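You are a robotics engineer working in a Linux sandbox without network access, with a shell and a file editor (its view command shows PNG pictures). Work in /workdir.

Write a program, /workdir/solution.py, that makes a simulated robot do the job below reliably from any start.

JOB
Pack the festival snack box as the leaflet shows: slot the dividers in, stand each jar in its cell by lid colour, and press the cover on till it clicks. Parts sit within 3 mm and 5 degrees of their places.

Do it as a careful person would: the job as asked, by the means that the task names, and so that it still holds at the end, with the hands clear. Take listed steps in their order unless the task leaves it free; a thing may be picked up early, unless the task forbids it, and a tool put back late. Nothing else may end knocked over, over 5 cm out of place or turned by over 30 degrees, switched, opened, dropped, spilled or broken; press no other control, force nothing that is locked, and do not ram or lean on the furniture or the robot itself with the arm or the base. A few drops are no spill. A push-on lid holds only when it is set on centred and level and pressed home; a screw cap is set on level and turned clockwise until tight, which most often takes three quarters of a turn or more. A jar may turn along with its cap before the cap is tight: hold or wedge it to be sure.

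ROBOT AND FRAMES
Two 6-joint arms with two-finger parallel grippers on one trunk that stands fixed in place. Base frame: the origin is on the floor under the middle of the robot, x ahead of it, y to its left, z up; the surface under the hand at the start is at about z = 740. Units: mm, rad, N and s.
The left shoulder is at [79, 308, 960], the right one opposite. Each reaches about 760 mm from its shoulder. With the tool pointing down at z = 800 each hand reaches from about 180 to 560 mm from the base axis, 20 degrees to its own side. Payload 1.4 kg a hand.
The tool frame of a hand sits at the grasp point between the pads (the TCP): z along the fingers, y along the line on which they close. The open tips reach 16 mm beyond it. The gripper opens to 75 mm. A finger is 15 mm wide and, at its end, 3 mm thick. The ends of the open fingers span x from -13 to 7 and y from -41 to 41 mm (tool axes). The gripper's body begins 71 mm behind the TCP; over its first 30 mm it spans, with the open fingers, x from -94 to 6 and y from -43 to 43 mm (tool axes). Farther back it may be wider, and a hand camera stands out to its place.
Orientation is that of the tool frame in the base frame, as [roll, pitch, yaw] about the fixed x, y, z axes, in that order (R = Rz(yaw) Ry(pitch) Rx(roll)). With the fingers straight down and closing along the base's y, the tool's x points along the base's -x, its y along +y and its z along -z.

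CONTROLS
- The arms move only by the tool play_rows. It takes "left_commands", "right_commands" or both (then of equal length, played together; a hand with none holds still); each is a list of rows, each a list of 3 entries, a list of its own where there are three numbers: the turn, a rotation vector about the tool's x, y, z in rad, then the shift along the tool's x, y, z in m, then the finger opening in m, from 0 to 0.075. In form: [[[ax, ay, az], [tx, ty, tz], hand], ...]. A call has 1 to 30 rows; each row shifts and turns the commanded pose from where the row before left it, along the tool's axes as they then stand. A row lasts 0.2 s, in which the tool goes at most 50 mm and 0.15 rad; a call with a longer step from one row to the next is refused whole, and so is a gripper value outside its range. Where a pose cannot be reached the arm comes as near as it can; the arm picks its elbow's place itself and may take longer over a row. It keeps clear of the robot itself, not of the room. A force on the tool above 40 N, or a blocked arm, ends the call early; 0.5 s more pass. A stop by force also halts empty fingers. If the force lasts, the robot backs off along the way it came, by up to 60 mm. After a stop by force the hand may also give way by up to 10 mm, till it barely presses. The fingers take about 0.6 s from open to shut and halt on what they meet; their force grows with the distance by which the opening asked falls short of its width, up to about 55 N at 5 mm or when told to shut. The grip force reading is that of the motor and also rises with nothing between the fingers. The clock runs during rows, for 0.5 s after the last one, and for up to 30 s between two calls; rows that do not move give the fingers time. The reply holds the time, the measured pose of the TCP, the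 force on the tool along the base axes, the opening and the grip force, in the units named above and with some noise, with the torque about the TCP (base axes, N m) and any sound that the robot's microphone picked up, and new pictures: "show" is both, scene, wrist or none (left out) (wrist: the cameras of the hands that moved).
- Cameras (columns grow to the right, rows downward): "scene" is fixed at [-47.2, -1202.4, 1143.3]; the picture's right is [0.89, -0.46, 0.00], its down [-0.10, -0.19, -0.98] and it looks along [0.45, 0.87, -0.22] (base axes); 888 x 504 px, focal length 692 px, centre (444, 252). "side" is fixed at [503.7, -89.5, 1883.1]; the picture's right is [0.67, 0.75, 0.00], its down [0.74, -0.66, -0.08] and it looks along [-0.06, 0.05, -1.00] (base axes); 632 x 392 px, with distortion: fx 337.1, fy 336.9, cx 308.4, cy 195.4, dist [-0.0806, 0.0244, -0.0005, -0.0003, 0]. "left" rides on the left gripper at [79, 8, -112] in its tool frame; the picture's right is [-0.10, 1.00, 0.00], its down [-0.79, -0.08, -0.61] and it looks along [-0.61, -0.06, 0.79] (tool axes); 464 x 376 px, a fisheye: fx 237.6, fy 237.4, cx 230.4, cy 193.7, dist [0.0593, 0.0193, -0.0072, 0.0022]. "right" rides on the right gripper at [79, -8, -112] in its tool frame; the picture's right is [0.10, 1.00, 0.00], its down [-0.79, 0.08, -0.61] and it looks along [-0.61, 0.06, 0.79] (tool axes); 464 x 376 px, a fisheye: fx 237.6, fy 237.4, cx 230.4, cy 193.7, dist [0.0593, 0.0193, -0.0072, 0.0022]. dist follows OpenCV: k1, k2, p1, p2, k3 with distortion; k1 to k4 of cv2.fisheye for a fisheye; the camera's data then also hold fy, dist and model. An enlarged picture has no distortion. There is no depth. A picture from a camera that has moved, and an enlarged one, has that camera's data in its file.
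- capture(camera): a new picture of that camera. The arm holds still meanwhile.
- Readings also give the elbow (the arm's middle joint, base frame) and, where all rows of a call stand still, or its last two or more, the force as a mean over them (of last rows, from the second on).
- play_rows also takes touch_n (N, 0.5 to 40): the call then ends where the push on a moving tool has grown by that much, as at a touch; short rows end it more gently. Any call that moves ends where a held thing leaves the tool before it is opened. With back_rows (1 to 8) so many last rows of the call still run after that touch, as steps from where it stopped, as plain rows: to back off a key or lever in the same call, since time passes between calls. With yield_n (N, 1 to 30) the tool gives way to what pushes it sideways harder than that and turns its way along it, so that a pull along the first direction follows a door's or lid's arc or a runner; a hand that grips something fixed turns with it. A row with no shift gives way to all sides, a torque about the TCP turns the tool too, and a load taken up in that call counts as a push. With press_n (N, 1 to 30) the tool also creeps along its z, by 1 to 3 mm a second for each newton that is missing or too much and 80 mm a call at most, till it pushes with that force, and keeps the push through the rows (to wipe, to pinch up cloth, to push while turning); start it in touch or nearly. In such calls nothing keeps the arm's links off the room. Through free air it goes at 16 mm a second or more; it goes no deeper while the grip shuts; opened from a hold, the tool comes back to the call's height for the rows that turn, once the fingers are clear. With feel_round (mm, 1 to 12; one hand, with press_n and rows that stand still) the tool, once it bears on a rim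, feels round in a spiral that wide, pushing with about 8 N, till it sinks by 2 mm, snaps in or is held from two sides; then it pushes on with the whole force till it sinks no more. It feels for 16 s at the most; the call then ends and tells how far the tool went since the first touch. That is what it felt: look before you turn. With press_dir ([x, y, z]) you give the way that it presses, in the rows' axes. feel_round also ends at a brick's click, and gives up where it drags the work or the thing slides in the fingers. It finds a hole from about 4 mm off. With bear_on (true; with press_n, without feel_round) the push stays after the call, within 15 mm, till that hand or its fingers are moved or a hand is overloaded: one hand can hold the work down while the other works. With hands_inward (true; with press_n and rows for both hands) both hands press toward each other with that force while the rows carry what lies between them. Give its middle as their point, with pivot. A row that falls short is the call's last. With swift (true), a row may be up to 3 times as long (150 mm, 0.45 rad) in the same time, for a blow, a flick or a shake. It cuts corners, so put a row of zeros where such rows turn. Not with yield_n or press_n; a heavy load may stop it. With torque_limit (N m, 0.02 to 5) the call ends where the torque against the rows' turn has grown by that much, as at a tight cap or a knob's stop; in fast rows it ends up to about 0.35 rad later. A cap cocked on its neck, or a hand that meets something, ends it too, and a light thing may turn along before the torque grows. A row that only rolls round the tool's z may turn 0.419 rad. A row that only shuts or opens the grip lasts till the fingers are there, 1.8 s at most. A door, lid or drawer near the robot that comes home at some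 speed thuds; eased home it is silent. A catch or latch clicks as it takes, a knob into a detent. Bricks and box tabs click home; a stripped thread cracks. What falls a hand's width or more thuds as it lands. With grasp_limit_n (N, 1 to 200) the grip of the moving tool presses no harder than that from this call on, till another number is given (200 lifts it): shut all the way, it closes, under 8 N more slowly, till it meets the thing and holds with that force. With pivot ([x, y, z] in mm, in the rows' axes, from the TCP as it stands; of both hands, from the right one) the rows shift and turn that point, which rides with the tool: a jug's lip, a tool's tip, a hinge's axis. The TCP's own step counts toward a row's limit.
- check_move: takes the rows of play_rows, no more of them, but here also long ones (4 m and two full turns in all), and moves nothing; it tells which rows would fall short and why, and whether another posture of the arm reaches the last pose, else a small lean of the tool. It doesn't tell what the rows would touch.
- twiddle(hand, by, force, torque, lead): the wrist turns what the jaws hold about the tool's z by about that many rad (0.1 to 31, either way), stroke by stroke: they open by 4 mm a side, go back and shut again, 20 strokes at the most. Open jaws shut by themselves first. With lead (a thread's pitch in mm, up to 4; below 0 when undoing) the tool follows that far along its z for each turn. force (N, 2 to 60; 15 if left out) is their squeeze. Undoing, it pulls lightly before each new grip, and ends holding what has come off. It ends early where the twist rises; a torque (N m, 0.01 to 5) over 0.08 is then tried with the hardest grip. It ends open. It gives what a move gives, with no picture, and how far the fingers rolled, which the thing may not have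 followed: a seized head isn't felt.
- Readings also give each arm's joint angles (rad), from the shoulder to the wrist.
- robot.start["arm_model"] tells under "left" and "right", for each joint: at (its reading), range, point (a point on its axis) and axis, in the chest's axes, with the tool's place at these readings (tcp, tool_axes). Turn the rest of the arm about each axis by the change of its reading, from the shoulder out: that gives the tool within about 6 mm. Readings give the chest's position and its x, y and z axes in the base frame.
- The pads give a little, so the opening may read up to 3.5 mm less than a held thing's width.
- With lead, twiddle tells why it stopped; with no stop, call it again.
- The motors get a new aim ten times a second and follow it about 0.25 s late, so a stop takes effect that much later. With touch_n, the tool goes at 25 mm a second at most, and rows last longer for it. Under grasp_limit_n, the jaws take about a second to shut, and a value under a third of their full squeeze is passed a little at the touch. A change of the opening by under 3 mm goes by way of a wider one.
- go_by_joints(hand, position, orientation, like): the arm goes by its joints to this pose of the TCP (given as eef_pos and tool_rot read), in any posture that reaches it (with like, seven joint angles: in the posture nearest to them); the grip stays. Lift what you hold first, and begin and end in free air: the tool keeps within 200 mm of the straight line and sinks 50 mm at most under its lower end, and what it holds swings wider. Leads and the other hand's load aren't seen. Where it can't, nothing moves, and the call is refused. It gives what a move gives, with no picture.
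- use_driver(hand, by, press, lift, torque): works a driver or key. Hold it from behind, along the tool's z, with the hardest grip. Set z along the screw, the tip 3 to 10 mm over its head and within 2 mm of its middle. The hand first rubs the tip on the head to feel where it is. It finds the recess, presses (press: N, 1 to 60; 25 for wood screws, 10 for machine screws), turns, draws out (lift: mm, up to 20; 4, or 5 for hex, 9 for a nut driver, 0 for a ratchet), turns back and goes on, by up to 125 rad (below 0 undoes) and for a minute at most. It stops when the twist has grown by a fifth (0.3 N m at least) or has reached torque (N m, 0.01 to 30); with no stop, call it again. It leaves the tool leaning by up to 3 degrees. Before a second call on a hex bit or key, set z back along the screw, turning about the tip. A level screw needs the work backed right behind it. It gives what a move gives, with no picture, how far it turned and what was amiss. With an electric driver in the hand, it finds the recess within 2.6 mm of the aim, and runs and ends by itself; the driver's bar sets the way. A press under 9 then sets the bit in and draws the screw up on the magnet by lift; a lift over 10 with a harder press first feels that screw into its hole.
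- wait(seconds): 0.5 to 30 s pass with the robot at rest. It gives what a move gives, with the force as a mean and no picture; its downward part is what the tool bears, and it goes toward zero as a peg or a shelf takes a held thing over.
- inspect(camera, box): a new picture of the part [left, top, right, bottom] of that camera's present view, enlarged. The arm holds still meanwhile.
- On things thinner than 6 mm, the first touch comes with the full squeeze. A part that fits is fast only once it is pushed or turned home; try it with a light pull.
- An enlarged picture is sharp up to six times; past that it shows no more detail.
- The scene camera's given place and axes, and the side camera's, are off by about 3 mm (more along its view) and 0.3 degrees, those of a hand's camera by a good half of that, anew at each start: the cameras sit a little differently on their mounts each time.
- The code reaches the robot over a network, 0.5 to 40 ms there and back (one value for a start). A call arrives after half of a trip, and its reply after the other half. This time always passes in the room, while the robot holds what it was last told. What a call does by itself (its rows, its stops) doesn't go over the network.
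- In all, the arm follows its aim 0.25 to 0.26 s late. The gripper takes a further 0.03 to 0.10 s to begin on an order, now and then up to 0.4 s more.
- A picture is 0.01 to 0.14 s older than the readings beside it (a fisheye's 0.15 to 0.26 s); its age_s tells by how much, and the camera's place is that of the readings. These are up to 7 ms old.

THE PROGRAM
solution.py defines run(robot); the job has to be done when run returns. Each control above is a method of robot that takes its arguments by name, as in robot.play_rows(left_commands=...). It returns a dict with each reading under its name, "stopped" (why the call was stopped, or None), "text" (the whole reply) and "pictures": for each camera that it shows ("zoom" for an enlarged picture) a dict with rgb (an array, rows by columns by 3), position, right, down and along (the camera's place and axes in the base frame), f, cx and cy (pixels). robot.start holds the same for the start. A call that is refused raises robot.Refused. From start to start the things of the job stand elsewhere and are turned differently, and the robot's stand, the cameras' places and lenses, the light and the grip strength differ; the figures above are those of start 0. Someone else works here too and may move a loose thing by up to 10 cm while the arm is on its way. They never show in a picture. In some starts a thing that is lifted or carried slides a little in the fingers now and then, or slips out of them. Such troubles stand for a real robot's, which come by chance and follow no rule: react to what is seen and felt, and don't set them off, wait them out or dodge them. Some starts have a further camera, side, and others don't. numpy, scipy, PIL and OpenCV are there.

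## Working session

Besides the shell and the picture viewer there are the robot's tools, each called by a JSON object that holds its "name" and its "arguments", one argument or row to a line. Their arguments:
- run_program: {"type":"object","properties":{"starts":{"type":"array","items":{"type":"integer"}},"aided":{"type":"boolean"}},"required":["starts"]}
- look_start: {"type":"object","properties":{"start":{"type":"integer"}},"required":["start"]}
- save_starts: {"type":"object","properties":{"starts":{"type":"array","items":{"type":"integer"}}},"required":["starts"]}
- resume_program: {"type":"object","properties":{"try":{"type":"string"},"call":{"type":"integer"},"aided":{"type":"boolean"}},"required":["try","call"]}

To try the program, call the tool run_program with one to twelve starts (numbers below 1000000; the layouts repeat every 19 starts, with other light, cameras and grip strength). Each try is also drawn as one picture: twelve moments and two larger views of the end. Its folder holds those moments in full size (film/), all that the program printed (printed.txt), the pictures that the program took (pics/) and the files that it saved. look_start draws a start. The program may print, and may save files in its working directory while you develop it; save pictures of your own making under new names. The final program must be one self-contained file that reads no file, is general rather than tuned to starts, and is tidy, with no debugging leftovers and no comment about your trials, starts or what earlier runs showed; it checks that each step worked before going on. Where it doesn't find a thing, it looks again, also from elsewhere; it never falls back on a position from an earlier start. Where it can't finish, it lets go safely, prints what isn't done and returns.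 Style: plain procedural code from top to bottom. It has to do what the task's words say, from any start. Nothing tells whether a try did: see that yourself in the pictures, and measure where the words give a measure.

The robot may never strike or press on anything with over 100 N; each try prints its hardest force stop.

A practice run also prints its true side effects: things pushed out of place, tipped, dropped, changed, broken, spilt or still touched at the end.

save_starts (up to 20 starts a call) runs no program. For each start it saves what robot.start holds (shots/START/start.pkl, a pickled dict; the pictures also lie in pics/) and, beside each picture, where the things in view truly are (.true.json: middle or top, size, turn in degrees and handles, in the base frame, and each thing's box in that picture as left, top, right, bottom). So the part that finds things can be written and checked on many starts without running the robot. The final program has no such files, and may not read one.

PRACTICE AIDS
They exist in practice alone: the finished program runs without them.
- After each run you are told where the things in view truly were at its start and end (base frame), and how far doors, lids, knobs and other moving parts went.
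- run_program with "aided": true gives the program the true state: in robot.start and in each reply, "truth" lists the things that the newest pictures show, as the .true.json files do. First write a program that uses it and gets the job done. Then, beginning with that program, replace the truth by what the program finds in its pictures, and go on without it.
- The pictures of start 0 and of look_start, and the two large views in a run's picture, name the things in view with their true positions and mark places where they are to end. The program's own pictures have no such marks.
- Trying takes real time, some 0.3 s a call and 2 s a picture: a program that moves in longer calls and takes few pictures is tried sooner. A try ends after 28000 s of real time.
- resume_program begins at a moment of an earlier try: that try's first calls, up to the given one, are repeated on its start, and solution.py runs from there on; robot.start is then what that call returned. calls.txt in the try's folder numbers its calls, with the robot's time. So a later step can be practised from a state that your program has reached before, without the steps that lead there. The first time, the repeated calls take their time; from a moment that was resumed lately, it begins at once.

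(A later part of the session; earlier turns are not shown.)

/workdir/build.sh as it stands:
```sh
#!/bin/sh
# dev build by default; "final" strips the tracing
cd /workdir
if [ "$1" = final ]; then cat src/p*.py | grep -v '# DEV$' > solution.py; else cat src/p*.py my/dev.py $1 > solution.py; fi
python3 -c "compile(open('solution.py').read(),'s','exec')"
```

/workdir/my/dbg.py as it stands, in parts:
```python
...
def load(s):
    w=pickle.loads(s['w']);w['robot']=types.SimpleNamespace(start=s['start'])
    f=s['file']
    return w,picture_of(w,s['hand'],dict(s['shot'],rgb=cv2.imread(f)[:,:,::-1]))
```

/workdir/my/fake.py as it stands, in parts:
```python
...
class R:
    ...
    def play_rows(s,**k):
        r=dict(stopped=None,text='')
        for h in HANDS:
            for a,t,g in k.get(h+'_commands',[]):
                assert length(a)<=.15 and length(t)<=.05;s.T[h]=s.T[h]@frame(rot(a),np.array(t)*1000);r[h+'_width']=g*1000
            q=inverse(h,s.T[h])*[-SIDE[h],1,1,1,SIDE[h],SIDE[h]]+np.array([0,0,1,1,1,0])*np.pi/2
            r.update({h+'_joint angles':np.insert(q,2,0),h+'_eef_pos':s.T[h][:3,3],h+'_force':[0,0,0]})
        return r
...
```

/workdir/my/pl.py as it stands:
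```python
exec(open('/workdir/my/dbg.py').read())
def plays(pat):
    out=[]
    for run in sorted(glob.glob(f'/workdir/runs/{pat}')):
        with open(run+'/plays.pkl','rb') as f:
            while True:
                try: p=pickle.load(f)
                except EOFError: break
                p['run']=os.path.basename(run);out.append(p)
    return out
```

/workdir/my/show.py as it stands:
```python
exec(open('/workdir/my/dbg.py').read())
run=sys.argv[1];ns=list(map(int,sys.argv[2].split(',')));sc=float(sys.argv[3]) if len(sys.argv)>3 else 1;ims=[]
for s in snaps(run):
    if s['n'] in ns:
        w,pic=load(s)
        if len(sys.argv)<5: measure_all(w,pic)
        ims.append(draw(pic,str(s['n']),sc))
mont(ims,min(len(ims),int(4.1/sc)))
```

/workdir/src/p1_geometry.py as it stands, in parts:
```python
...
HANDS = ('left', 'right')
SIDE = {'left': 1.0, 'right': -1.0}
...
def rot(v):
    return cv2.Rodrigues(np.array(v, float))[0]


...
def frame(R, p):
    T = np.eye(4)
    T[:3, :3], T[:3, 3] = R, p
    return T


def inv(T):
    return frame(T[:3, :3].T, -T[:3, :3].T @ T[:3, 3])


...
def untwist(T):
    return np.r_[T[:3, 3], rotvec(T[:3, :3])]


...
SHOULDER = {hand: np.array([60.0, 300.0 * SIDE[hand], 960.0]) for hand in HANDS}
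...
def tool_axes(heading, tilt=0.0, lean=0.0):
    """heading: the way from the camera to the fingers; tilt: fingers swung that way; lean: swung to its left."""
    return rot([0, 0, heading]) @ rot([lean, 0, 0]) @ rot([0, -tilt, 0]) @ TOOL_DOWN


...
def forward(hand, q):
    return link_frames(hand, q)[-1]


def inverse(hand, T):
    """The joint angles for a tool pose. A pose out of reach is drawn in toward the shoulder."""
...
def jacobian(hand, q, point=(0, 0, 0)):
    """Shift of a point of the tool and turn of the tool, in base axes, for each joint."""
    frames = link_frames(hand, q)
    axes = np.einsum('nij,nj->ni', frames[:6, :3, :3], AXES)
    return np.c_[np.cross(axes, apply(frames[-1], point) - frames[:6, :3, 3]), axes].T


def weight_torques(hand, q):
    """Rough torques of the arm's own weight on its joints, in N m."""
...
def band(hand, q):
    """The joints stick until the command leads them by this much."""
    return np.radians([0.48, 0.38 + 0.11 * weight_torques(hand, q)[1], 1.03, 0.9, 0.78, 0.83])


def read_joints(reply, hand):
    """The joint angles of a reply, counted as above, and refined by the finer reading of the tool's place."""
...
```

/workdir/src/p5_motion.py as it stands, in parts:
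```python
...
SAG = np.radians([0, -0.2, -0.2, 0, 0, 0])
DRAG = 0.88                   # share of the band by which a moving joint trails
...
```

```bash
cd /workdir && cut -c1-200 runs/013_start3/trace.txt | grep -v 'look r' | sed 's/box:[0-9./]* //' | grep -v settle | sed -n '14,125p'
```

```text
16 move r 27 [456. -10. 862.] err [ 0.3 -0.  -2.8] [-0.2  0.3 -0.3] F [ 5.  4. -1.] w 74.9
18 move r 20 [519.  -8. 938.] err [ 0.9 -0.6 -3. ] [0.  0.1 0.3] F [4. 3. 1.] w 74.9
19 LEAFLET bygrgrrgrgyb
20 move r 13 [ 345. -231.  955.] err [-0.8  0.5  0.4] [-0.3  0.3 -0.2] F [2. 2. 0.] w 74.9
21 discover [('blue 5', [405.0, -328.0]), ('blue 16', [406.0, -254.0]), ('yellow 6', [287.0, -316.0]), ('yellow 15', [541.0, -177.0]), ('green 7', [341.0, -244.0]), ('green 9', [536.0, -436.0]), ('red
22 move r 8 [ 345. -361.  955.] err [-1.7 -0.  -0.7] [0.1 0.3 0.7] F [2. 0. 1.] w 74.9
23 discover [('red 10', [250.0, -392.0]), ('red 11', [469.0, -320.0])] rejected [('green 12', 1.0, 23)] 6.4
24 move r 8 [ 484. -344.  951.] err [-0.6 -0.6  0.9] [-0.2 -0.   0.1] F [-4.  0. -2.] w 74.9
25 discover [('green 12', [436.0, -199.0]), ('green 14', [408.0, -434.0]), ('red 13', [571.0, -278.0])] rejected [] 6.7
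26 move r 7 [ 486. -217.  951.] err [2.  3.2 0.8] [ 0.3 -0.1 -0. ] F [-2.  0. -1.] w 74.9
27 discover [] rejected [] 6.6
28 move r 13 [285. -14. 955.] err [ 0.   1.6 -1.2] [ 0.3  0.4 -0. ] F [2. 4. 0.] w 74.9
29 discover [('long 0', [289.0, -3.0]), ('long 1', [327.0, -5.0])] rejected [] 4.4
30 move r 23 [ 190. -500.  980.] err [ 0.2 -1.  -0.1] [-0.1  0.4 -0. ] F [ 1. -2.  2.] w 74.9
31 move l 14 [307. 264. 953.] err [ 0.6 -0.3  0.7] [-0.6 -0.4  0.2] F [-0.  1.  2.] w 74.9
32 discover [('short 2', [319.0, 277.0]), ('short 3', [284.0, 278.0]), ('cover 17', [483.0, 283.0])] rejected [('short 2', 0.62, 72)] 2.5
32 look l short2!:0.62/116
33 move l 7 [447. 260. 953.] err [0.1 0.9 0.4] [-0.1  0.  -0. ] F [-4. -1. -2.] w 74.9
34 discover [('short 4', [350.0, 277.0])] rejected [] 1.3
34 look l box:0.83/199
34 ==== PACK long [29.  0.] box [459.9  -5.6] -1.09
34 == TAKE long 0 right [285. -24. 780.] tilt 17 heading 89 t 112.7
35 move l 15 [190. 500. 980.] err [-0.9  1.4  0.2] [ 0.5  0.4 -0.1] F [ 0.  1. -0.] w 74.9
37 move r 37 [285. -24. 835.] err [-0.8  0.   0.6] [0.1 0.  0. ] F [ 0. -1.  2.] w 74.9
39 move r 8 [285. -24. 780.] err [-1.3  0.9  0.8] [-0.   0.3  0.4] F [0. 1. 1.] w 20.2
41 gap 0.0 1.8 55.3 moved [ 0.9 -0.3 -0.1]
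42 STOP stopped in row 10 (right hand): the held thing left the tool; the commanded pose is now the measured one
43 FORGET long 0 [297.2  -0.4 752. ]
44 move r 11 [277. -15. 955.] err [-0.4 -1.4  1.1] [-0.1  0.1 -0.2] F [-2. -3. -2.] w 74.9
45 discover [] rejected [] 2.0
46 move r 10 [286. -63. 946.] err [-0.1  1.5 -0.8] [0.  0.3 0.1] F [2. 3. 1.] w 74.9
47 discover [] rejected [] 2.4
48 move r 16 [254.  -7. 951.] err [ 0.1 -0.8  1.2] [-0.1 -0.1  0.4] F [-1. -3. -1.] w 74.9
49 discover [] rejected [] 2.2
50 move r 11 [ 341. -233.  955.] err [-1.   0.4  0.2] [0.3 0.1 0.1] F [3. 2. 0.] w 74.9
51 discover [] rejected [] 2.9
52 move r 8 [ 342. -362.  955.] err [-1.2 -0.7  0.1] [-0.1  0.2  0.9] F [1. 0. 0.] w 74.9
53 discover [] rejected [] 2.2
54 move r 8 [ 481. -345.  951.] err [ 0.2 -0.9  0.6] [-0.2  0.2  0.1] F [-4. -1. -1.] w 74.9
55 discover [] rejected [] 2.5
56 move r 7 [ 482. -218.  951.] err [-0.2  1.9  0.8] [ 0.2  0.3 -0.3] F [-4. -2. -2.] w 74.9
57 discover [] rejected [] 2.6
58 move r 13 [280. -16. 955.] err [ 0.6  1.1 -1.6] [ 0.3  0.2 -0.1] F [2. 2. 2.] w 74.9
59 discover [] rejected [] 2.6
60 move r 23 [ 190. -500.  980.] err [-0.1 -0.5  0. ] [-0.2  0.2  0.1] F [ 2. -2.  1.] w 74.9
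61 move l 14 [302. 262. 953.] err [ 4.3 -2.5  3.5] [-1.5 -0.1  0.3] F [-0.  0.  1.] w 74.9
62 discover [] rejected [] 2.1
62 look l box:0.86/158
63 move l 7 [442. 259. 953.] err [3.  2.1 2.5] [-0.9  0.4  0.4] F [-5. -0. -1.] w 74.9
64 discover [] rejected [] 2.7
64 look l box:0.82/206
65 move l 15 [190. 500. 980.] err [ 2.1 -0.6 -0.6] [-1.   0.7  0.5] F [2. 2. 1.] w 74.9
66 move r 21 [413. -32. 949.] err [-0.1  0.3  0.1] [0.3 0.1 0. ] F [-2. -3. -2.] w 74.9
67 discover [] rejected [] 2.0
68 move r 21 [ 190. -500.  980.] err [-0.1 -2.5  0.4] [-0.5 -0.  -0.1] F [ 2. -2. -0.] w 74.9
69 move l 10 [390. 410. 953.] err [ 7.4  0.2 -0.1] [-1.2 -0.8  0.4] F [-4.  0. -1.] w 74.9
70 discover [] rejected [] 1.8
70 look l 
71 move l 11 [190. 500. 980.] err [ 4.9  0.1 -0.6] [-0.6  0.4  0.4] F [2. 2. 0.] w 74.9
72 move r 11 [ 424. -485.  953.] err [ 0.1 -0.2  0.3] [0.4 0.1 0.1] F [-4.  2. -3.] w 74.9
73 discover [] rejected [] 2.4
74 move r 18 [ 317. -275.  946.] err [ 1.3 -0.3  1. ] [-0.2 -0.4 -0.3] F [ 2. -0.  1.] w 74.9
75 discover [] rejected [] 2.5
76 move r 8 [ 301. -390.  946.] err [-0.3  0.  -0.4] [-0.1  0.1  1.3] F [ 2.  1. -1.] w 74.9
77 discover [] rejected [] 2.0
78 move r 8 [ 464. -380.  946.] err [-0.4 -0.7  0.9] [-0.2  0.1 -0. ] F [-4. -1. -2.] w 74.9
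79 discover [] rejected [] 2.5
80 move r 7 [ 476. -257.  946.] err [-0.8  2.1  0.6] [ 0.1  0.2 -0.3] F [-4. -2. -2.] w 74.9
81 discover [] rejected [] 2.7
82 move r 12 [289. -64. 946.] err [-0.8 -0.4 -0.1] [ 0.2  0.1 -0.1] F [1. 2. 1.] w 74.9
83 discover [] rejected [] 2.7
85 move r 30 [ 190. -500.  980.] err [-0.9  0.5 -0.2] [-0.   0.2  0.3] F [ 1. -2.  0.] w 74.9
86 move l 13 [273. 231. 944.] err [5.6 0.3 4.3] [-0.9  0.2  0.5] F [2. 0. 1.] w 74.9
87 discover [] rejected [] 2.7
87 look l box:0.87/143
88 move l 7 [415. 227. 944.] err [4.9 0.6 3.4] [-0.4  0.2  0.4] F [-3.  0. -2.] w 74.9
89 discover [] rejected [] 2.4
89 look l box:0.82/114
90 move l 15 [190. 500. 980.] err [ 2.6 -1.6 -0.4] [-1.1  0.5  0.4] F [2. 2. 1.] w 74.9
91 move r 27 [433. -63. 946.] err [5.5 4.1 1.4] [ 0.9 -1.  -0.1] F [-2. -1. -0.] w 74.9
92 discover [] rejected [] 2.4
93 move r 27 [ 190. -500.  980.] err [-1.2  1.7  1. ] [0.4 0.3 0.2] F [ 1. -1.  1.] w 74.9
94 move l 11 [378. 370. 944.] err [2.2 0.5 1.3] [-1.   0.2  0.2] F [-2.  0. -0.] w 74.9
95 discover [] rejected [] 2.2
95 look l 
96 move l 11 [190. 500. 980.] err [ 1.7 -2.  -0.8] [-1.1  0.2  0.3] F [2. 2. 1.] w 74.9
97 move r 14 [ 387. -507.  946.] err [ 1.4 -0.   0.5] [-0.1 -0.1 -0.2] F [-3.  1. -1.] w 74.9
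98 discover [] rejected [] 2.9
99 move r 13 [ 328. -212.  951.] err [-1.5 -0.8  0.2] [-0.   0.5  0.3] F [2. 0. 0.] w 74.9
100 discover [] rejected [] 2.4
101 move r 8 [ 339. -337.  951.] err [1.2 0.  0.2] [-0.2 -0.2  0.3] F [3. 0. 0.] w 74.9
102 discover [] rejected [] 2.9
103 move r 8 [ 495. -324.  951.] err [-0.6  0.9  0.9] [-0.2 -0.   0.1] F [-4.  0. -0.] w 74.9
104 discover [] rejected [] 2.9
105 move r 7 [ 489. -193.  951.] err [0.4 2.1 2.7] [0.3 0.  0.1] F [-3. -2. -2.] w 74.9
106 discover [] rejected [] 2.8
107 move r 13 [257.  -8. 951.] err [-0.4  0.9 -0.3] [ 0.3  0.1 -0.4] F [3. 3. 1.] w 74.9
108 discover [] rejected [] 2.2
109 move r 20 [ 190. -500.  980.] err [ 0.1  0.7 -0. ] [ 0.2  0.1 -0.1] F [ 2. -2.  1.] w 74.9
110 move l 21 [288. 290. 950.] err [ 4.3 -1.   2.9] [-1.   0.1  0.6] F [2. 1. 1.] w 74.9
111 discover [] rejected [] 2.4
111 look l box:0.92/194
112 move l 7 [428. 286. 950.] err [2.9 1.2 1.3] [-0.9  0.3  0.2] F [-3. -0. -1.] w 74.9
113 discover [] rejected [] 2.3
113 look l box:0.84/196
114 move l 21 [190. 500. 980.] err [ 2.1 -0.5 -0.6] [-0.9  0.6 -0.1] F [2. 2. 1.] w 74.9
115 move r 22 [407.  -1. 949.] err [-2.1  1.3  0.1] [-0.4  0.   0.2] F [-4. -3. -1.] w 74.9
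116 discover [] rejected [] 2.7
117 move r 22 [ 190. -500.  980.] err [ 2.4 -0.7 -0.2] [-0.3  0.1  0.4] F [ 3. -2.  0.] w 74.9
118 move l 16 [365. 429. 950.] err [ 3.7 -0.7 -0.1] [-1.2 -0.   0.8] F [-4. -0. -1.] w 74.9
119 discover [] rejected [] 2.6
119 look l box:0.84/143
```

```bash
cd /workdir && grep -h 'STOP\|NOTE' runs/011*/trace.txt | cut -c1-200 | head; echo; grep -l "left the tool" -r runs/*/ --include=*.txt; grep 'STOP\|NOTE\|PUT\|TAKE\|END' runs/013_start3/trace.txt | cut -c1-200; sed -n '40,46p' runs/013_start3/calls.txt | cut -c1-200; ls runs/013_start3 runs/013_start3/film
```

```text
1040 STOP stopped in row 4 (left hand): the arm was blocked; the commanded pose is now the measured one
779 STOP stopped in row 4 (left hand): the arm was blocked; the commanded pose is now the measured one

runs/013_start3/trace.txt
34 == TAKE long 0 right [285. -24. 780.] tilt 17 heading 89 t 112.7
42 STOP stopped in row 10 (right hand): the held thing left the tool; the commanded pose is now the measured one
122 == TAKE long 1 right [322. -25. 780.] tilt 17 heading 89 t 403.6
158 PUT long 1 True cost 0.5 lean 0.0 off [-0.2 -0.  -0.2]
238 == TAKE short 4 left [349. 280. 780.] tilt 23 heading -91 t 806.8
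372 PUT short 4 False cost 1.0 lean 0.0 off [ 5.3 -7.3 39.5]
372 END real 1400 cpu 401
40 130.9 s inspect
41 132.6 s play_rows
42 135.2 s play_rows
43 135.9 s go_by_joints
44 139.3 s play_rows
45 139.3 s inspect
46 144.8 s play_rows
runs/013_start3:
calls.txt
film
film.png
pics
plays.pkl
printed.txt
snaps.pkl
solution.py
start.pkl
trace.txt

runs/013_start3/film:
00_0s.png
01_46s.png
02_83s.png
03_133s.png
04_206s.png
05_261s.png
06_375s.png
07_473s.png
08_665s.png
09_928s.png
10_1034s.png
11_1153s.png
```

```bash
cd /workdir && python3 my/show.py 013_start3 38,45,47,49 1 raw
```

```text
(no output)
```

View /workdir/my/a.png

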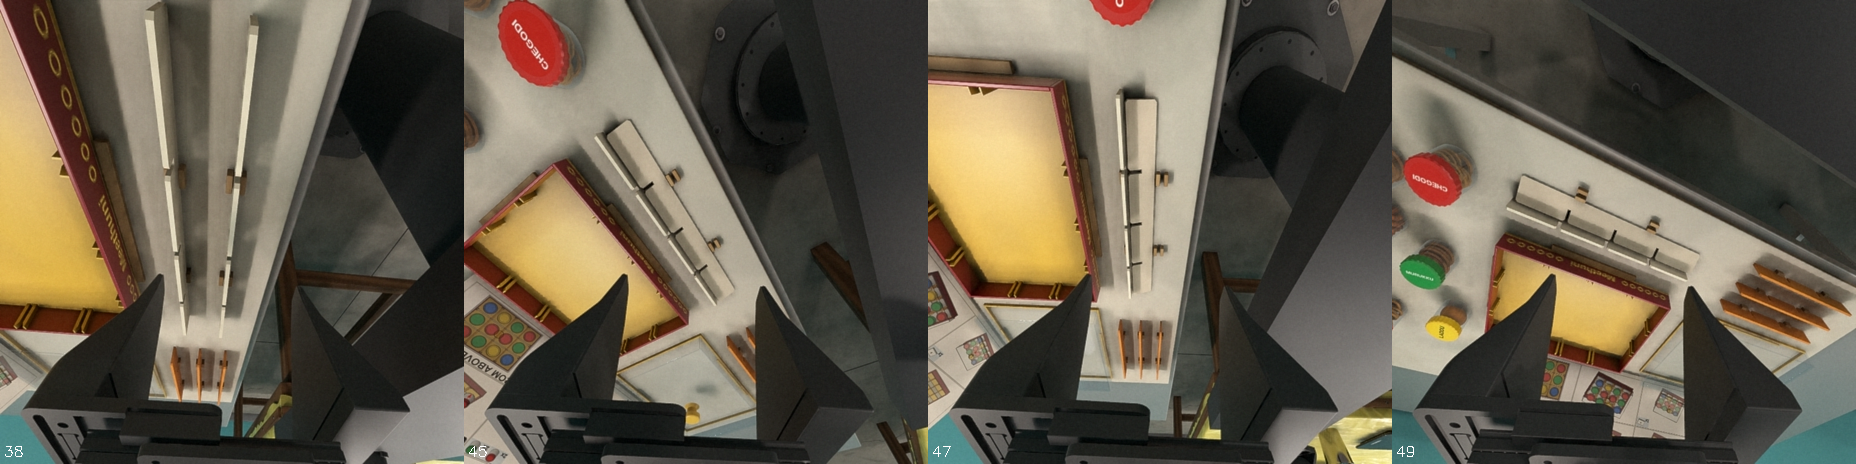

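```bash
cd /workdir
cat > /tmp/a.py <<'E'
exec(open('/workdir/my/pl.py').read())
P=plays('013_start12')+[p for p in plays('013_start3') if p['n']<42 or (p['hand']=='right' and p['n']>43)]
rows=[]
for p in P:
    A=p['aims']
    if p['by'][0]!='follow' or len(A)<5 or abs(p['force'][2])>5: continue
    if np.abs(A[-2]-2*A[-3]+A[-4])[3:].max()>0.08: continue
    v=np.degrees(A[-1]-A[-3])/2
    b=band(p['hand'],p['q'])
    rows.append((p['hand'],p['n'],v,np.degrees(A[-1]-p['q']),np.degrees(b),weight_torques(p['hand'],p['q']),p['run'],np.degrees(A[-1]-p['q0'])))
print(len(rows))
for j in range(6):
  for hand in HANDS:
    for run in ('013_start12','013_start3'):
      s=f'J{j+1} {hand:5} {run[9:]:2}'
      for lo,hi in((-99,-1),(-1,-.3),(-.3,-.06),(.06,.3),(.3,1),(1,99)):
        x=np.array([r[3][j]/r[4][j] for r in rows if r[0]==hand and r[6]==run and lo<r[2][j]<=hi])
        s+=f' | {x.mean():5.2f}±{x.std():.2f}({len(x):2})' if len(x) else ' |               '
      print(s)
E
python3 /tmp/a.py
```

```text
133
J1 left  12 | -1.05±0.00( 1) | -1.09±0.00( 1) | -1.10±0.00( 1) |                |  0.52±0.00( 1) |  0.45±0.23( 2)
J1 left  3  | -1.41±0.00( 1) | -0.91±0.00( 1) |                |  0.64±0.00( 1) |  0.97±0.00( 1) |  0.96±0.10( 2)
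J1 right 12 | -1.06±0.36( 6) | -0.86±0.02( 2) |                |  0.48±0.41( 2) |                |  0.58±0.37( 7)
J1 right 3  | -1.02±0.36(20) | -1.25±0.21( 5) | -0.92±0.01( 2) |  1.02±0.14( 3) |  0.80±0.12(14) |  0.83±0.30(26)
J2 left  12 |                | -1.15±0.12( 2) | -0.77±0.20( 6) |  0.77±0.13( 3) |  1.05±0.14(11) |  0.89±0.24( 5)
J2 left  3  |                | -0.90±0.06( 3) | -0.90±0.00( 1) |  1.23±0.06( 2) |                |  0.89±0.05( 2)
J2 right 12 |                | -0.98±0.06( 3) | -0.88±0.31( 8) |  0.79±0.11( 3) |  1.19±0.00( 1) |  0.77±0.00( 1)
J2 right 3  | -1.14±0.16( 3) | -0.92±0.27(21) | -1.06±0.18(11) |  0.75±0.13(11) |  0.85±0.14(13) |  0.70±0.19(11)
J3 left  12 | -0.48±0.79( 3) | -1.32±0.42( 5) |                |  0.66±0.27( 5) |  0.90±0.36( 6) |  0.42±0.73( 8)
J3 left  3  | -1.19±0.48( 3) |                |                |  0.78±0.00( 1) |  1.09±0.00( 1) |  0.50±0.43( 3)
J3 right 12 |  0.03±0.00( 1) | -0.91±0.60( 3) | -0.55±0.00( 1) |  1.05±0.03( 3) |  1.15±0.32( 7) |  1.23±0.65( 2)
J3 right 3  | -0.27±0.55(12) | -0.29±0.55(15) | -0.43±0.24( 4) |  0.76±0.32( 7) |  1.01±0.21(19) |  1.11±0.30(14)
J4 left  12 | -0.64±0.36(14) | -0.96±0.27( 5) |                |                |  1.07±0.36( 5) |  0.01±0.00( 1)
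J4 left  3  | -0.46±0.04( 2) |                | -0.64±0.16( 4) |  1.36±0.00( 1) |                |  0.80±0.00( 1)
J4 right 12 | -0.95±0.32( 2) | -1.41±0.20( 7) | -0.57±0.23( 3) |  0.57±0.00( 1) |  0.49±0.24( 4) |  0.78±0.00( 1)
J4 right 3  | -0.97±0.30( 5) | -0.84±0.28(14) | -0.83±0.17( 9) |  0.43±0.35(18) |  0.33±0.33( 7) |  0.44±0.41( 3)
J5 left  12 |                |                |                |                |                |               
J5 left  3  |                |                |                |                |                |               
J5 right 12 |                | -1.15±0.00( 1) |                |                |  0.63±0.00( 1) |               
J5 right 3  |                | -1.03±0.21( 5) | -0.60±0.25( 7) |  0.72±0.19(10) |  0.86±0.20( 3) |               
J6 left  12 | -0.85±0.00( 1) |                | -0.39±0.00( 1) |  0.33±0.76( 4) |                |               
J6 left  3  | -1.17±0.00( 1) |                | -0.87±0.00( 1) |  1.01±0.08( 2) |                |               
J6 right 12 | -1.00±0.06( 2) |                | -0.78±0.32( 5) |  0.71±0.23( 5) |  0.93±0.00( 1) |               
J6 right 3  | -1.22±0.21( 9) | -0.93±0.21( 2) | -0.78±0.59(16) |  0.91±0.11( 6) |  0.97±0.23(10) |  0.81±0.16( 5)
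```

```bash
cd /workdir && cat > my/x5.py <<'E'

def run(robot):
    rng=np.random.default_rng(1);log=[]
    Q={h:read_joints(robot.start,h) for h in HANDS};C={h:forward(h,Q[h]) for h in HANDS}
    def play2(aims,**tag):
        rows={}
        for h in HANDS:
            rows[h]=[]
            for a in aims[h]:
                st=(untwist(inv(C[h])@forward(h,a+SAG))/[1000,1000,1000,1,1,1]).round(4)
                C[h]=C[h]@frame(rot(st[3:]),st[:3]*1000);rows[h].append([st[3:].tolist(),st[:3].tolist(),0.04])
            rows[h]+=[[[0,0,0],[0,0,0],0.04]]*3
        q0=dict(Q)
        for i in range(0,len(rows['left']),30):
            r=robot.play_rows(**{h+'_commands':rows[h][i:i+30] for h in HANDS})
            if r['stopped'] or 'out of reach' in r['text']: print('STOP',tag,r['stopped'])
        for h in HANDS:
            Q[h]=read_joints(r,h);log.append(dict(tag,hand=h,q0=q0[h],q=Q[h],aims=np.array(aims[h]),goal=tag.get('goals',Q)[h]))
    def post(h,r,tilt,turn,z):
        s=SIDE[h];sw=0.25*s
        return frame(tool_axes(sw+turn*s,tilt),[SHOULDER[h][0]+r*np.cos(sw),SHOULDER[h][1]+r*np.sin(sw),z])
    free=np.array([1,0,0,1,1,1]);alt=lambda a:a*(-1)**np.arange(len(a))
    V=[alt(np.linspace(1.5,.3,12)),alt(np.linspace(1.6,.6,6)),alt(np.linspace(1.8,.4,8)),np.repeat(alt(np.linspace(1.4,.7,6)),2),np.r_[-1.2,-1.8,-1.8,np.linspace(0,.85,6),.85]]
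    ease=lambda n:(lambda s:s*s*(3-2*s))(np.linspace(0,1,n+1)[1:])
    D=[ease(8),ease(18),np.linspace(0,1,14)[1:],np.linspace(0,1,8)[1:],(lambda s:s**3*(10-15*s+6*s*s))(np.linspace(0,1,11)[1:])]
    for pi,P in enumerate(((400,0,0),(520,.4,.6),(500,.3,-1.0),(600,.7,.1))):
        G={h:inverse(h,post(h,*P,860)) for h in HANDS}
        play2({h:[Q[h]+(G[h]-Q[h])*s for s in ease(24)] for h in HANDS},kind='go')
        for rep in range(3):
            for di,d in enumerate(D):
                for z0,z1 in((860,900),(900,860)):
                    aims={};goals={}
                    for h in HANDS:
                        path=[inverse(h,post(h,*P,z0+(z1-z0)*s)) for s in d];sense=np.sign((path[-1]-path[0]).round(4))
                        aims[h]=[q+sense*DRAG*band(h,q) for q in path];goals[h]=path[-1]
                    play2(aims,kind='move',v=di,down=z1<z0,post=pi,goals=goals)
        for rep in range(6):
            for vi,v in enumerate(V):
                goals={h:Q[h]*(1-free)+(G[h]+np.radians(rng.normal(size=6)*[.15,0,0,.3,.3,.3]))*free for h in HANDS}
                play2({h:[goals[h]+s*band(h,Q[h])*free for s in v]+[goals[h]] for h in HANDS},kind='dither',v=vi,post=pi,goals=goals)
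    pickle.dump(log,open('log.pkl','wb'))
E
./build.sh my/x5.py
```

```text
(no output)
```

{"name": "run_program", "arguments": {
  "starts": [0,2],
  "aided": true
}}

```text
start 0: the program ran to its end; ended at 822 s after 244 calls; force stops 0; side effects: none; picture: runs/014_start0/film.png
truly, at the start (base frame, mm): long divider middle [392.0, 0.0, 766.0], turned -90.0 degrees; long divider middle [430.0, 0.0, 766.0], turned -90.0 degrees; short divider middle [382.0, 280.0, 766.0], turned -90.0 degrees; short divider middle [417.0, 280.0, 766.0], turned -90.0 degrees; short divider middle [452.0, 280.0, 766.0], turned -90.0 degrees; boondi jar middle [512.0, -325.0, 778.0], turned -90.0 degrees; laddu jar middle [680.0, -200.0, 778.0], turned 146.0 degrees; murukku jar middle [422.0, -250.0, 778.0], turned -90.0 degrees; chegodi jar middle [602.0, -325.0, 778.0], turned -90.0 degrees; murukku jar middle [512.0, -175.0, 778.0], turned -90.0 degrees; chegodi jar middle [447.0, -407.0, 778.0], turned 117.0 degrees; chegodi jar middle [670.0, -281.0, 778.0], turned -43.0 degrees; murukku jar middle [539.0, -391.0, 778.0], turned 131.0 degrees; chegodi jar middle [422.0, -175.0, 778.0], turned -90.0 degrees; murukku jar middle [697.0, -365.0, 778.0], turned 57.0 degrees; laddu jar middle [422.0, -325.0, 778.0], turned -90.0 degrees
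truly, at the end (base frame, mm): long divider middle [392.0, 0.0, 766.0], turned -90.0 degrees; long divider middle [430.0, 0.0, 766.0], turned -90.0 degrees; short divider middle [382.0, 280.0, 766.0], turned -90.0 degrees; short divider middle [417.0, 280.0, 766.0], turned -90.0 degrees; short divider middle [452.0, 280.0, 766.0], turned -90.0 degrees; boondi jar middle [512.0, -325.0, 778.0], turned -90.0 degrees; laddu jar middle [680.0, -200.0, 778.0], turned 146.0 degrees; murukku jar middle [422.0, -250.0, 778.0], turned -90.0 degrees; chegodi jar middle [602.0, -325.0, 778.0], turned -90.0 degrees; murukku jar middle [512.0, -175.0, 778.0], turned -90.0 degrees; chegodi jar middle [447.0, -407.0, 778.0], turned 117.0 degrees; chegodi jar middle [670.0, -281.0, 778.0], turned -43.0 degrees; murukku jar middle [539.0, -391.0, 778.0], turned 131.0 degrees; chegodi jar middle [422.0, -175.0, 778.0], turned -90.0 degrees; murukku jar middle [697.0, -365.0, 778.0], turned 57.0 degrees; laddu jar middle [422.0, -325.0, 778.0], turned -90.0 degrees

start 2: the program ran to its end; ended at 822 s after 244 calls; force stops 0; side effects: none; picture: runs/014_start2/film.png
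truly, at the start (base frame, mm): long divider middle [392.0, 0.0, 766.0], turned -90.0 degrees; long divider middle [430.0, 0.0, 766.0], turned -90.0 degrees; short divider middle [382.0, 280.0, 766.0], turned -90.0 degrees; short divider middle [417.0, 280.0, 766.0], turned -90.0 degrees; short divider middle [452.0, 280.0, 766.0], turned -90.0 degrees; boondi jar middle [522.0, -333.0, 778.0], turned -6.0 degrees; laddu jar middle [571.0, -185.0, 778.0], turned 55.0 degrees; murukku jar middle [422.0, -250.0, 778.0], turned -90.0 degrees; chegodi jar middle [692.0, -274.0, 778.0], turned -67.0 degrees; murukku jar middle [499.0, -187.0, 778.0], turned 171.0 degrees; chegodi jar middle [442.0, -427.0, 778.0], turned 101.0 degrees; chegodi jar middle [602.0, -250.0, 778.0], turned -90.0 degrees; murukku jar middle [512.0, -400.0, 778.0], turned -90.0 degrees; chegodi jar middle [435.0, -179.0, 778.0], turned 85.0 degrees; murukku jar middle [644.0, -352.0, 778.0], turned 93.0 degrees; laddu jar middle [422.0, -325.0, 778.0], turned -90.0 degrees
truly, at the end (base frame, mm): long divider middle [392.0, 0.0, 766.0], turned -90.0 degrees; long divider middle [430.0, 0.0, 766.0], turned -90.0 degrees; short divider middle [382.0, 280.0, 766.0], turned -90.0 degrees; short divider middle [417.0, 280.0, 766.0], turned -90.0 degrees; short divider middle [452.0, 280.0, 766.0], turned -90.0 degrees; boondi jar middle [522.0, -333.0, 778.0], turned -6.0 degrees; laddu jar middle [571.0, -185.0, 778.0], turned 55.0 degrees; murukku jar middle [422.0, -250.0, 778.0], turned -90.0 degrees; chegodi jar middle [692.0, -274.0, 778.0], turned -67.0 degrees; murukku jar middle [499.0, -187.0, 778.0], turned 171.0 degrees; chegodi jar middle [442.0, -427.0, 778.0], turned 101.0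 degrees; chegodi jar middle [602.0, -250.0, 778.0], turned -90.0 degrees; murukku jar middle [512.0, -400.0, 778.0], turned -90.0 degrees; chegodi jar middle [435.0, -179.0, 778.0], turned 85.0 degrees; murukku jar middle [644.0, -352.0, 778.0], turned 93.0 degrees; laddu jar middle [422.0, -325.0, 778.0], turned -90.0 degrees
```

```bash
cd /workdir && cat > /tmp/a.py <<'E'
exec(open('/workdir/my/dbg.py').read())
L=[dict(m,run=r) for r in(0,2) for m in pickle.load(open(f'/workdir/runs/014_start{r}/log.pkl','rb'))]
def stats(M):
    E=np.array([np.degrees(m['q']-m['goal']) for m in M]);keys=[(m['run'],m['hand'],m['post']) for m in M]
    mean={k:E[[x==k for x in keys]].mean(0) for k in set(keys)};n=len(M)/len(mean)
    W=E-np.array([mean[k] for k in keys])
    X=np.array([rot([0,0,-m['q'][0]])@(forward(m['hand'],m['q'])-forward(m['hand'],m['goal']))[:3,3] for m in M])
    return f"mean{E.mean(0)} sd{E.std(0)} within{W.std(0)*np.sqrt(n/(n-1))}\n      xyz mean{X.mean(0)} sd{X.std(0)}"
for v in range(5): print('dither',v,stats([m for m in L if m['kind']=='dither' and m['v']==v]))
for down in(True,False):
  for v in range(5): print('move',down,v,stats([m for m in L if m['kind']=='move' and m['v']==v and m['down']==down]))
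print('by posture, dither 0')
for r in(0,2):
  for h in HANDS:
    print(r,h,*[np.mean([np.degrees(m['q']-m['goal'])[[0,3,4,5]] for m in L if m['kind']=='dither' and m['v'] in(0,) and (m['run'],m['hand'],m['post'])==(r,h,p)],0) for p in range(4)])
E
python3 /tmp/a.py
```

```text
dither 0 mean[-0.06 -0.   -0.1   0.18 -0.17 -0.1 ] sd[0.11 0.1  0.31 0.33 0.3  0.27] within[0.1  0.1  0.21 0.27 0.24 0.25]
      xyz mean[-0.36 -0.94  0.38] sd[1.08 1.18 1.32]
dither 1 mean[-0.03 -0.01 -0.04  0.2  -0.06 -0.01] sd[0.11 0.06 0.15 0.28 0.31 0.2 ] within[0.1  0.06 0.12 0.23 0.24 0.18]
      xyz mean[-0.58 -0.41  0.1 ] sd[1.07 1.34 0.74]
dither 2 mean[-0.02 -0.   -0.09  0.22 -0.08  0.06] sd[0.1  0.09 0.27 0.27 0.26 0.26] within[0.09 0.1  0.19 0.23 0.19 0.26]
      xyz mean[-0.52 -0.4   0.36] sd[1.12 1.25 1.67]
dither 3 mean[ 0.03  0.01 -0.09  0.22 -0.1   0.01] sd[0.08 0.15 0.23 0.22 0.16 0.12] within[0.06 0.15 0.18 0.19 0.08 0.08]
      xyz mean[-0.51  0.02  0.2 ] sd[0.8  0.72 1.07]
dither 4 mean[-0.06 -0.   -0.13  0.15 -0.26 -0.16] sd[0.06 0.05 0.36 0.31 0.17 0.14] within[0.05 0.04 0.21 0.2  0.11 0.08]
      xyz mean[-0.12 -1.15  0.59] sd[0.98 0.69 1.96]
move True 0 mean[ 0.03  0.04 -0.31  0.26 -0.03 -0.05] sd[0.23 0.27 0.4  0.33 0.48 0.52] within[0.15 0.16 0.36 0.28 0.1  0.11]
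      xyz mean[0.18 0.17 0.89] sd[0.72 1.66 2.11]
move True 1 mean[ 0.02  0.03 -0.27  0.23 -0.02 -0.03] sd[0.19 0.27 0.37 0.31 0.45 0.49] within[0.11 0.13 0.35 0.29 0.06 0.1 ]
      xyz mean[0.15 0.14 0.83] sd[0.69 1.37 1.72]
move True 2 mean[ 0.02  0.01 -0.26  0.21 -0.03 -0.03] sd[0.17 0.27 0.4  0.33 0.44 0.47] within[0.09 0.13 0.29 0.25 0.06 0.07]
      xyz mean[0.2  0.12 0.91] sd[0.76 1.15 1.89]
move True 3 mean[ 0.03  0.03 -0.23  0.2  -0.03 -0.02] sd[0.15 0.28 0.43 0.28 0.43 0.46] within[0.09 0.16 0.33 0.25 0.07 0.07]
      xyz mean[0.08 0.15 0.62] sd[0.83 1.02 1.59]
move True 4 mean[ 0.02  0.02 -0.25  0.22 -0.02 -0.02] sd[0.13 0.26 0.31 0.28 0.42 0.45] within[0.07 0.15 0.27 0.26 0.07 0.07]
      xyz mean[0.13 0.11 0.75] sd[0.84 0.91 1.71]
move False 0 mean[ 0.03  0.06 -0.12  0.1  -0.03 -0.03] sd[0.24 0.58 0.47 0.38 0.49 0.56] within[0.15 0.47 0.41 0.32 0.12 0.2 ]
      xyz mean[-0.16  0.19 -0.12] sd[0.71 1.62 4.44]
move False 1 mean[ 0.04  0.26 -0.24  0.17 -0.04 -0.02] sd[0.19 0.33 0.51 0.38 0.46 0.49] within[0.13 0.16 0.44 0.31 0.09 0.11]
      xyz mean[-0.16  0.21 -1.12] sd[0.65 1.34 2.96]
move False 2 mean[ 0.02  0.22 -0.02  0.05 -0.03 -0.02] sd[0.16 0.35 0.44 0.34 0.44 0.48] within[0.09 0.18 0.37 0.25 0.06 0.09]
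      xyz mean[-0.5   0.12 -1.79] sd[0.56 1.1  2.48]
move False 3 mean[ 0.03  0.23 -0.18  0.14 -0.03 -0.01] sd[0.14 0.36 0.53 0.39 0.43 0.46] within[0.09 0.2  0.5  0.33 0.07 0.08]
      xyz mean[-0.2   0.19 -1.24] sd[0.72 0.95 2.83]
move False 4 mean[ 0.03  0.18 -0.1   0.08 -0.04 -0.02] sd[0.13 0.36 0.46 0.37 0.42 0.44] within[0.08 0.19 0.4  0.3  0.06 0.07]
      xyz mean[-0.21  0.19 -1.15] sd[0.53 0.91 2.79]
by posture, dither 0
0 left [-0.05  0.19 -0.25 -0.01] [-0.06  0.11 -0.51 -0.23] [-0.05  0.04 -0.27 -0.05] [-0.02  0.45 -0.33  0.14]
0 right [ 0.06  0.24 -0.   -0.24] [-0.17  0.21  0.23 -0.07] [ 0.05  0.77 -0.14 -0.35] [-0.03  0.2  -0.24 -0.07]
2 left [-0.17  0.21 -0.15 -0.06] [-0.11  0.17 -0.48 -0.34] [-0.08  0.19 -0.21  0.  ] [-0.06  0.32 -0.3   0.15]
2 right [-0.02  0.12 -0.04 -0.21] [-0.11 -0.03  0.12 -0.13] [-0.04 -0.07 -0.03 -0.22] [-0.05 -0.21 -0.06  0.11]
```

```bash
cd /workdir && cat > /tmp/a.py <<'E'
exec(open('/workdir/my/dbg.py').read())
L=[dict(m,run=r) for r in(0,) for m in pickle.load(open(f'/workdir/runs/014_start{r}/log.pkl','rb'))]
for m in L:
    if m['hand']=='right' and m.get('post')==2:
        d=inv(forward('right',m['goal']))@forward('right',m['q'])
        print(m['kind'][0],m['v'],'dn' if m.get('down') else '  ',np.degrees(m['q']-m['goal']),rot([0,0,-m['q'][0]])@(forward(m['hand'],m['q'])-forward(m['hand'],m['goal']))[:3,3],np.degrees(m['goal'][1:4]))
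E
python3 /tmp/a.py
```

```text
m 0    [ 0.42  0.21 -0.85  0.78 -0.48 -0.83] [-0.98  2.61  1.87] [ 54.07 -47.14 -16.25]
m 0 dn [ 0.37  0.58 -0.79  0.32 -0.44 -0.7 ] [ 0.7   2.18 -1.29] [ 53.52 -37.02 -25.82]
m 1    [ 0.38  0.56 -1.46  1.09 -0.49 -0.7 ] [-0.27  2.14  1.73] [ 54.07 -47.14 -16.25]
m 1 dn [ 0.31  0.57 -0.52  0.31 -0.42 -0.59] [-0.42  1.65 -2.49] [ 53.52 -37.02 -25.82]
m 2    [ 0.3   0.1  -0.22  0.38 -0.43 -0.6 ] [-1.33  1.59  0.06] [ 54.07 -47.14 -16.25]
m 2 dn [ 0.27  0.51 -0.74  0.35 -0.44 -0.59] [ 0.55  1.29 -0.96] [ 53.52 -37.02 -25.82]
m 3    [ 0.27  0.32 -0.88  0.7  -0.44 -0.59] [-0.43  1.26  1.21] [ 54.07 -47.14 -16.25]
m 3 dn [ 0.23  0.61 -0.88  0.33 -0.43 -0.59] [ 1.03  1.   -1.17] [ 53.52 -37.02 -25.82]
m 4    [ 0.27 -0.07  0.1   0.13 -0.43 -0.59] [-1.27  1.34  0.02] [ 54.07 -47.14 -16.25]
m 4 dn [ 0.22  0.57 -0.77  0.24 -0.43 -0.59] [ 0.99  0.88 -1.31] [ 53.52 -37.02 -25.82]
m 0    [ 0.23  0.34 -0.96  0.73 -0.43 -0.59] [-0.31  0.96  1.33] [ 54.07 -47.14 -16.25]
m 0 dn [ 0.2   0.81 -0.78  0.39 -0.44 -0.59] [-0.01  0.64 -3.29] [ 53.52 -37.02 -25.82]
m 1    [ 0.23  0.14 -0.35  0.33 -0.43 -0.59] [-0.63  0.98  0.31] [ 54.07 -47.14 -16.25]
m 1 dn [ 0.26  0.56 -0.68  0.22 -0.42 -0.59] [ 0.73  1.31 -1.61] [ 53.52 -37.02 -25.82]
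m 2    [ 0.19  0.53 -1.27  0.85 -0.44 -0.59] [0.12 0.58 1.19] [ 54.07 -47.14 -16.25]
m 2 dn [ 0.21  0.4  -0.79  0.5  -0.44 -0.47] [0.37 0.74 0.11] [ 53.52 -37.02 -25.82]
m 3    [ 0.19 -0.13  0.04  0.24 -0.44 -0.47] [-1.37  0.51  0.82] [ 54.07 -47.14 -16.25]
m 3 dn [ 0.19  0.44 -0.96  0.5  -0.44 -0.47] [1.06 0.52 0.59] [ 53.52 -37.02 -25.82]
m 4    [ 0.19 -0.33  0.39 -0.04 -0.44 -0.48] [-1.28  0.51  0.93] [ 54.07 -47.14 -16.25]
m 4 dn [ 0.2   0.78 -1.1   0.88 -0.44 -0.47] [-0.55  0.61 -1.7 ] [ 53.52 -37.02 -25.82]
m 0    [ 0.25  0.13 -0.57  0.35 -0.42 -0.48] [0.17 1.16 1.4 ] [ 54.07 -47.14 -16.25]
m 0 dn [ 0.2   0.45 -0.88  0.41 -0.44 -0.48] [1.07 0.61 0.19] [ 53.52 -37.02 -25.82]
m 1    [ 0.11  0.42 -1.    0.71 -0.43 -0.47] [-0.06 -0.11  0.9 ] [ 54.07 -47.14 -16.25]
m 1 dn [ 0.24  0.46 -0.68  0.31 -0.43 -0.47] [ 0.59  0.99 -0.79] [ 53.52 -37.02 -25.82]
m 2    [ 0.13 -0.34  0.36  0.05 -0.42 -0.48] [-1.53  0.1   1.13] [ 54.07 -47.14 -16.25]
m 2 dn [ 0.13  0.71 -0.85  0.55 -0.42 -0.43] [-0.11  0.05 -2.19] [ 53.52 -37.02 -25.82]
m 3    [ 0.22  0.33 -0.94  0.88 -0.43 -0.48] [-0.94  0.79  1.31] [ 54.07 -47.14 -16.25]
m 3 dn [ 0.21  0.67 -1.12  0.57 -0.43 -0.41] [ 1.13  0.74 -0.59] [ 53.52 -37.02 -25.82]
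m 4    [ 0.1   0.17 -0.57  0.54 -0.32 -0.42] [-0.62  0.07  1.03] [ 54.07 -47.14 -16.25]
m 4 dn [ 0.11  0.28 -0.28  0.09 -0.32 -0.42] [ 0.08  0.23 -1.1 ] [ 53.52 -37.02 -25.82]
d 0    [ 0.13 -0.   -0.03  0.19 -0.28 -0.18] [-0.81  0.37  0.08] [ 53.8  -37.29 -25.54]
d 1    [ 0.05  0.03 -0.08  0.56  0.08  0.02] [-2.06  0.66 -0.03] [ 53.79 -37.32 -26.  ]
d 2    [ 0.17 -0.03 -0.53  0.51  0.1  -0.07] [0.18 1.81 2.61] [ 53.83 -37.4  -25.72]
d 3    [ 0.18 -0.02 -0.43 -0.1  -0.15 -0.18] [2.24 1.21 2.25] [ 53.79 -37.93 -25.59]
d 4    [-0.02 -0.04 -1.12  0.77 -0.13 -0.35] [ 1.42 -0.39  5.38] [ 53.77 -38.37 -26.48]
d 0    [ 0.06 -0.09 -0.22  0.33  0.05 -0.51] [-0.66  0.94  1.68] [ 53.74 -39.49 -25.34]
d 1    [-0.09  0.04 -0.1   0.36  0.18 -0.06] [-1.18 -0.29  0.01] [ 53.64 -39.71 -25.85]
d 2    [ 0.15 -0.06 -0.08  0.3  -0.28 -0.36] [-1.07  0.65  0.76] [ 53.69 -39.81 -25.72]
d 3    [-0.03 -0.08 -0.43  0.31 -0.22 -0.03] [ 0.58 -0.94  2.58] [ 53.62 -39.89 -25.9 ]
d 4    [-0.05  0.03 -0.27  0.63 -0.34 -0.33] [-1.8  -1.34  0.73] [ 53.55 -40.32 -26.1 ]
d 0    [-0.04 -0.04 -1.    0.84 -0.28 -0.51] [ 0.31 -1.02  4.82] [ 53.57 -40.6  -26.47]
d 1    [-0.02 -0.01 -0.48  0.54 -0.32 -0.25] [-0.5  -1.07  2.11] [ 53.53 -41.6  -25.83]
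d 2    [ 0.02 -0.08 -1.    0.5  -0.27 -0.08] [ 1.97 -0.57  5.44] [ 53.52 -42.07 -26.12]
d 3    [ 0.06 -0.13 -0.75  0.59 -0.19 -0.15] [0.52 0.09 4.54] [ 53.44 -43.08 -25.29]
d 4    [-0.02 -0.16 -1.4   0.99 -0.3  -0.27] [ 1.19 -1.01  7.88] [ 53.31 -43.82 -26.47]
d 0    [ 0.09 -0.13 -1.57  0.85  0.08 -0.55] [1.98 1.28 8.63] [ 53.15 -45.23 -25.55]
d 1    [ 0.19  0.02 -0.12  0.43 -0.4   0.32] [-1.17  0.5   0.05] [ 53.02 -46.8  -25.95]
d 2    [ 0.04 -0.04 -1.89  1.15  0.04  0.38] [2.08 0.35 9.46] [ 53.04 -46.92 -26.07]
d 3    [ 0.22 -0.22 -0.08  0.25 -0.24 -0.19] [-0.74  1.46  2.12] [ 52.99 -48.81 -25.67]
d 4    [-0.   -0.03 -1.95  1.45 -0.14 -0.18] [ 0.35 -0.38  9.27] [ 52.78 -48.89 -25.26]
d 0    [ 0.09  0.32 -1.7   1.26 -0.15 -0.1 ] [-0.01  0.51  4.89] [ 52.75 -50.84 -25.93]
d 1    [-0.09 -0.07 -0.59  0.6  -0.48  0.02] [-0.59 -2.28  3.12] [ 53.07 -52.54 -26.12]
d 2    [ 0.   -0.39 -1.16  0.48 -0.08  0.19] [ 1.59 -0.28  9.7 ] [ 52.99 -53.13 -25.88]
d 3    [ 0.19  0.18 -0.95  0.67 -0.21  0.07] [0.01 1.22 2.8 ] [ 52.6  -54.28 -26.15]
d 4    [ 0.09 -0.21 -2.25  0.94 -0.5  -0.17] [ 2.07 -0.5  13.62] [ 52.78 -55.24 -25.91]
d 0    [-0.04  0.7  -1.52  1.14 -0.26 -0.24] [-0.61 -1.04  0.14] [ 52.57 -57.49 -25.54]
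d 1    [ 0.05  0.44 -0.57  0.51 -0.29  0.29] [-0.24 -0.43 -1.76] [ 53.27 -59.01 -26.54]
d 2    [ 0.1   0.75 -0.51  0.34 -0.26  0.04] [ 0.16  0.2  -4.86] [ 53.72 -59.58 -25.77]
d 3    [ 0.09  1.35 -1.62  1.1  -0.25 -0.28] [-0.26  0.25 -5.59] [ 54.47 -60.1  -25.25]
d 4    [-0.01  0.01 -0.73  0.6  -0.27 -0.25] [-0.74 -0.83  3.1 ] [ 55.82 -61.71 -25.97]
```

```bash
cd /workdir && cat > /tmp/a.py <<'E'
exec(open('/workdir/my/dbg.py').read())
L=[dict(m,run=r) for r in(0,2) for m in pickle.load(open(f'/workdir/runs/014_start{r}/log.pkl','rb'))]
def G(h,q,T0):
    T=forward(h,q);A=np.eye(6);d=(T-T0)[:3,3];A[:3,3:]=-np.array([[0,-d[2],d[1]],[d[2],0,-d[0]],[-d[1],d[0],0]])
    return np.degrees(np.linalg.solve(jacobian(h,q),A))*[1,1,1,.01745,.01745,.01745]
keys=[(r,h) for r in(0,2) for h in HANDS]
X=[];Y=[];tag=[]
for m in L:
    if m['kind']=='go' or (m['kind']=='dither' and m['v']!=3): continue
    k=keys.index((m['run'],m['hand']));T0=forward(m['hand'],[x for x in L if (x['run'],x['hand'])==keys[k]][0]['q0'])
    g=G(m['hand'],m['goal'],T0);e=np.degrees(m['q']-m['goal']);sense=np.sign((m['aims'][-1]-m['goal']).round(5))
    for j in ([1,2,3] if m['kind']=='move' else [0,3,4,5]):
        if m['kind']=='move' and abs(m['aims'][-1]-m['aims'][0])[j]<.03: continue
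        x=np.zeros(24+12);x[6*k:6*k+6]=g[j];x[24+j]=1;x[30+j]=sense[j]
        X.append(x);Y.append(e[j]);tag.append((m['kind'],j,m['v']))
X=np.array(X);Y=np.array(Y)
for name,sig in(('none',[1e-4]*6),('E',[1,1,1,.2,.2,.2])):
    pr=np.r_[sig*4,[1]*12];p=np.linalg.solve(X.T@X/.04+np.diag(pr**-2.),X.T@Y/.04);r=Y-X@p
    print(name,p[:24].reshape(4,6),'bias',p[24:30],'sense',p[30:])
    for kind,js in(('move',(1,2,3)),('dither',(0,3,4,5))):
        for j in js: print(kind,j+1,np.array([r[[t==(kind,j,v) for t in tag]].std() for v in (range(5) if kind=='move' else [3])]))
E
python3 /tmp/a.py
```

```text
none [[-0. -0. -0.  0. -0. -0.]
 [ 0. -0.  0. -0.  0.  0.]
 [ 0.  0.  0. -0.  0.  0.]
 [-0.  0. -0. -0. -0.  0.]] bias [ 0.03  0.   -0.2   0.17 -0.1   0.01] sense [ 0.    0.   -0.06 -0.06  0.    0.  ]
move 2 [nan nan nan nan nan]
move 3 [0.44 0.45 0.42 0.49 0.39]
move 4 [0.36 0.35 0.34 0.34 0.33]
dither 1 [0.08]
dither 4 [0.22]
dither 5 [0.16]
dither 6 [0.12]
E [[ 0.1   0.95 -0.39 -0.02 -0.04 -0.16]
 [ 0.49  0.02 -0.5  -0.05 -0.05  0.13]
 [ 0.58  0.5  -0.45 -0.09 -0.07 -0.15]
 [ 0.1   0.65 -0.85 -0.02 -0.08 -0.06]] bias [-0.    0.   -0.09  0.21 -0.04  0.08] sense [ 0.    0.   -0.06 -0.05  0.    0.  ]
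move 2 [nan nan nan nan nan]
move 3 [0.39 0.41 0.38 0.42 0.35]
move 4 [0.33 0.32 0.3  0.3  0.3 ]
dither 1 [0.07]
dither 4 [0.2]
dither 5 [0.15]
dither 6 [0.15]
numpy/_core/_methods.py:222: RuntimeWarning: Degrees of freedom <= 0 for slice
  ret = _var(a, axis=axis, dtype=dtype, out=out, ddof=ddof,
numpy/_core/_methods.py:180: RuntimeWarning: invalid value encountered in divide
  arrmean = um.true_divide(arrmean, div, out=arrmean,
numpy/_core/_methods.py:214: RuntimeWarning: invalid value encountered in scalar divide
  ret = ret.dtype.type(ret / rcount)
```

```bash
cd /workdir && python3 - <<'E'
s=open('my/x5.py').read()
s=s.replace("aims=np.array(aims[h]),","aims=np.array(aims[h]),W=np.r_[r[h+'_force'],1000*np.array(r[h+'_wrist_torque'])],C=C[h],text=r['text'],")
s=s.replace("((400,0,0),(520,.4,.6),(500,.3,-1.0),(600,.7,.1))","((400,0,0),(500,.3,-1.0))").replace("for rep in range(3)","for rep in range(1)").replace("for rep in range(6)","for rep in range(2)")
s=s.replace("    pickle.dump(log","""        G=dict(Q)
        for a in (0,0,.2,.4,.6,.8,.4,0,-.4,-.8,0): play2({h:[G[h]+np.radians([0,0,0,a,0,0])] for h in HANDS},kind='j4',v=a,post=pi,goals=G)
        for a in (.1,.2,.3,.4,.5,0,-.5,0): play2({h:[G[h]+np.radians([0,-a/2,a,-a/2,0,0])] for h in HANDS},kind='j3',v=a,post=pi,goals=G)
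    pickle.dump(log""")
open('my/x6.py','w').write(s)
E
./build.sh my/x6.py
```

```text
(no output)
```

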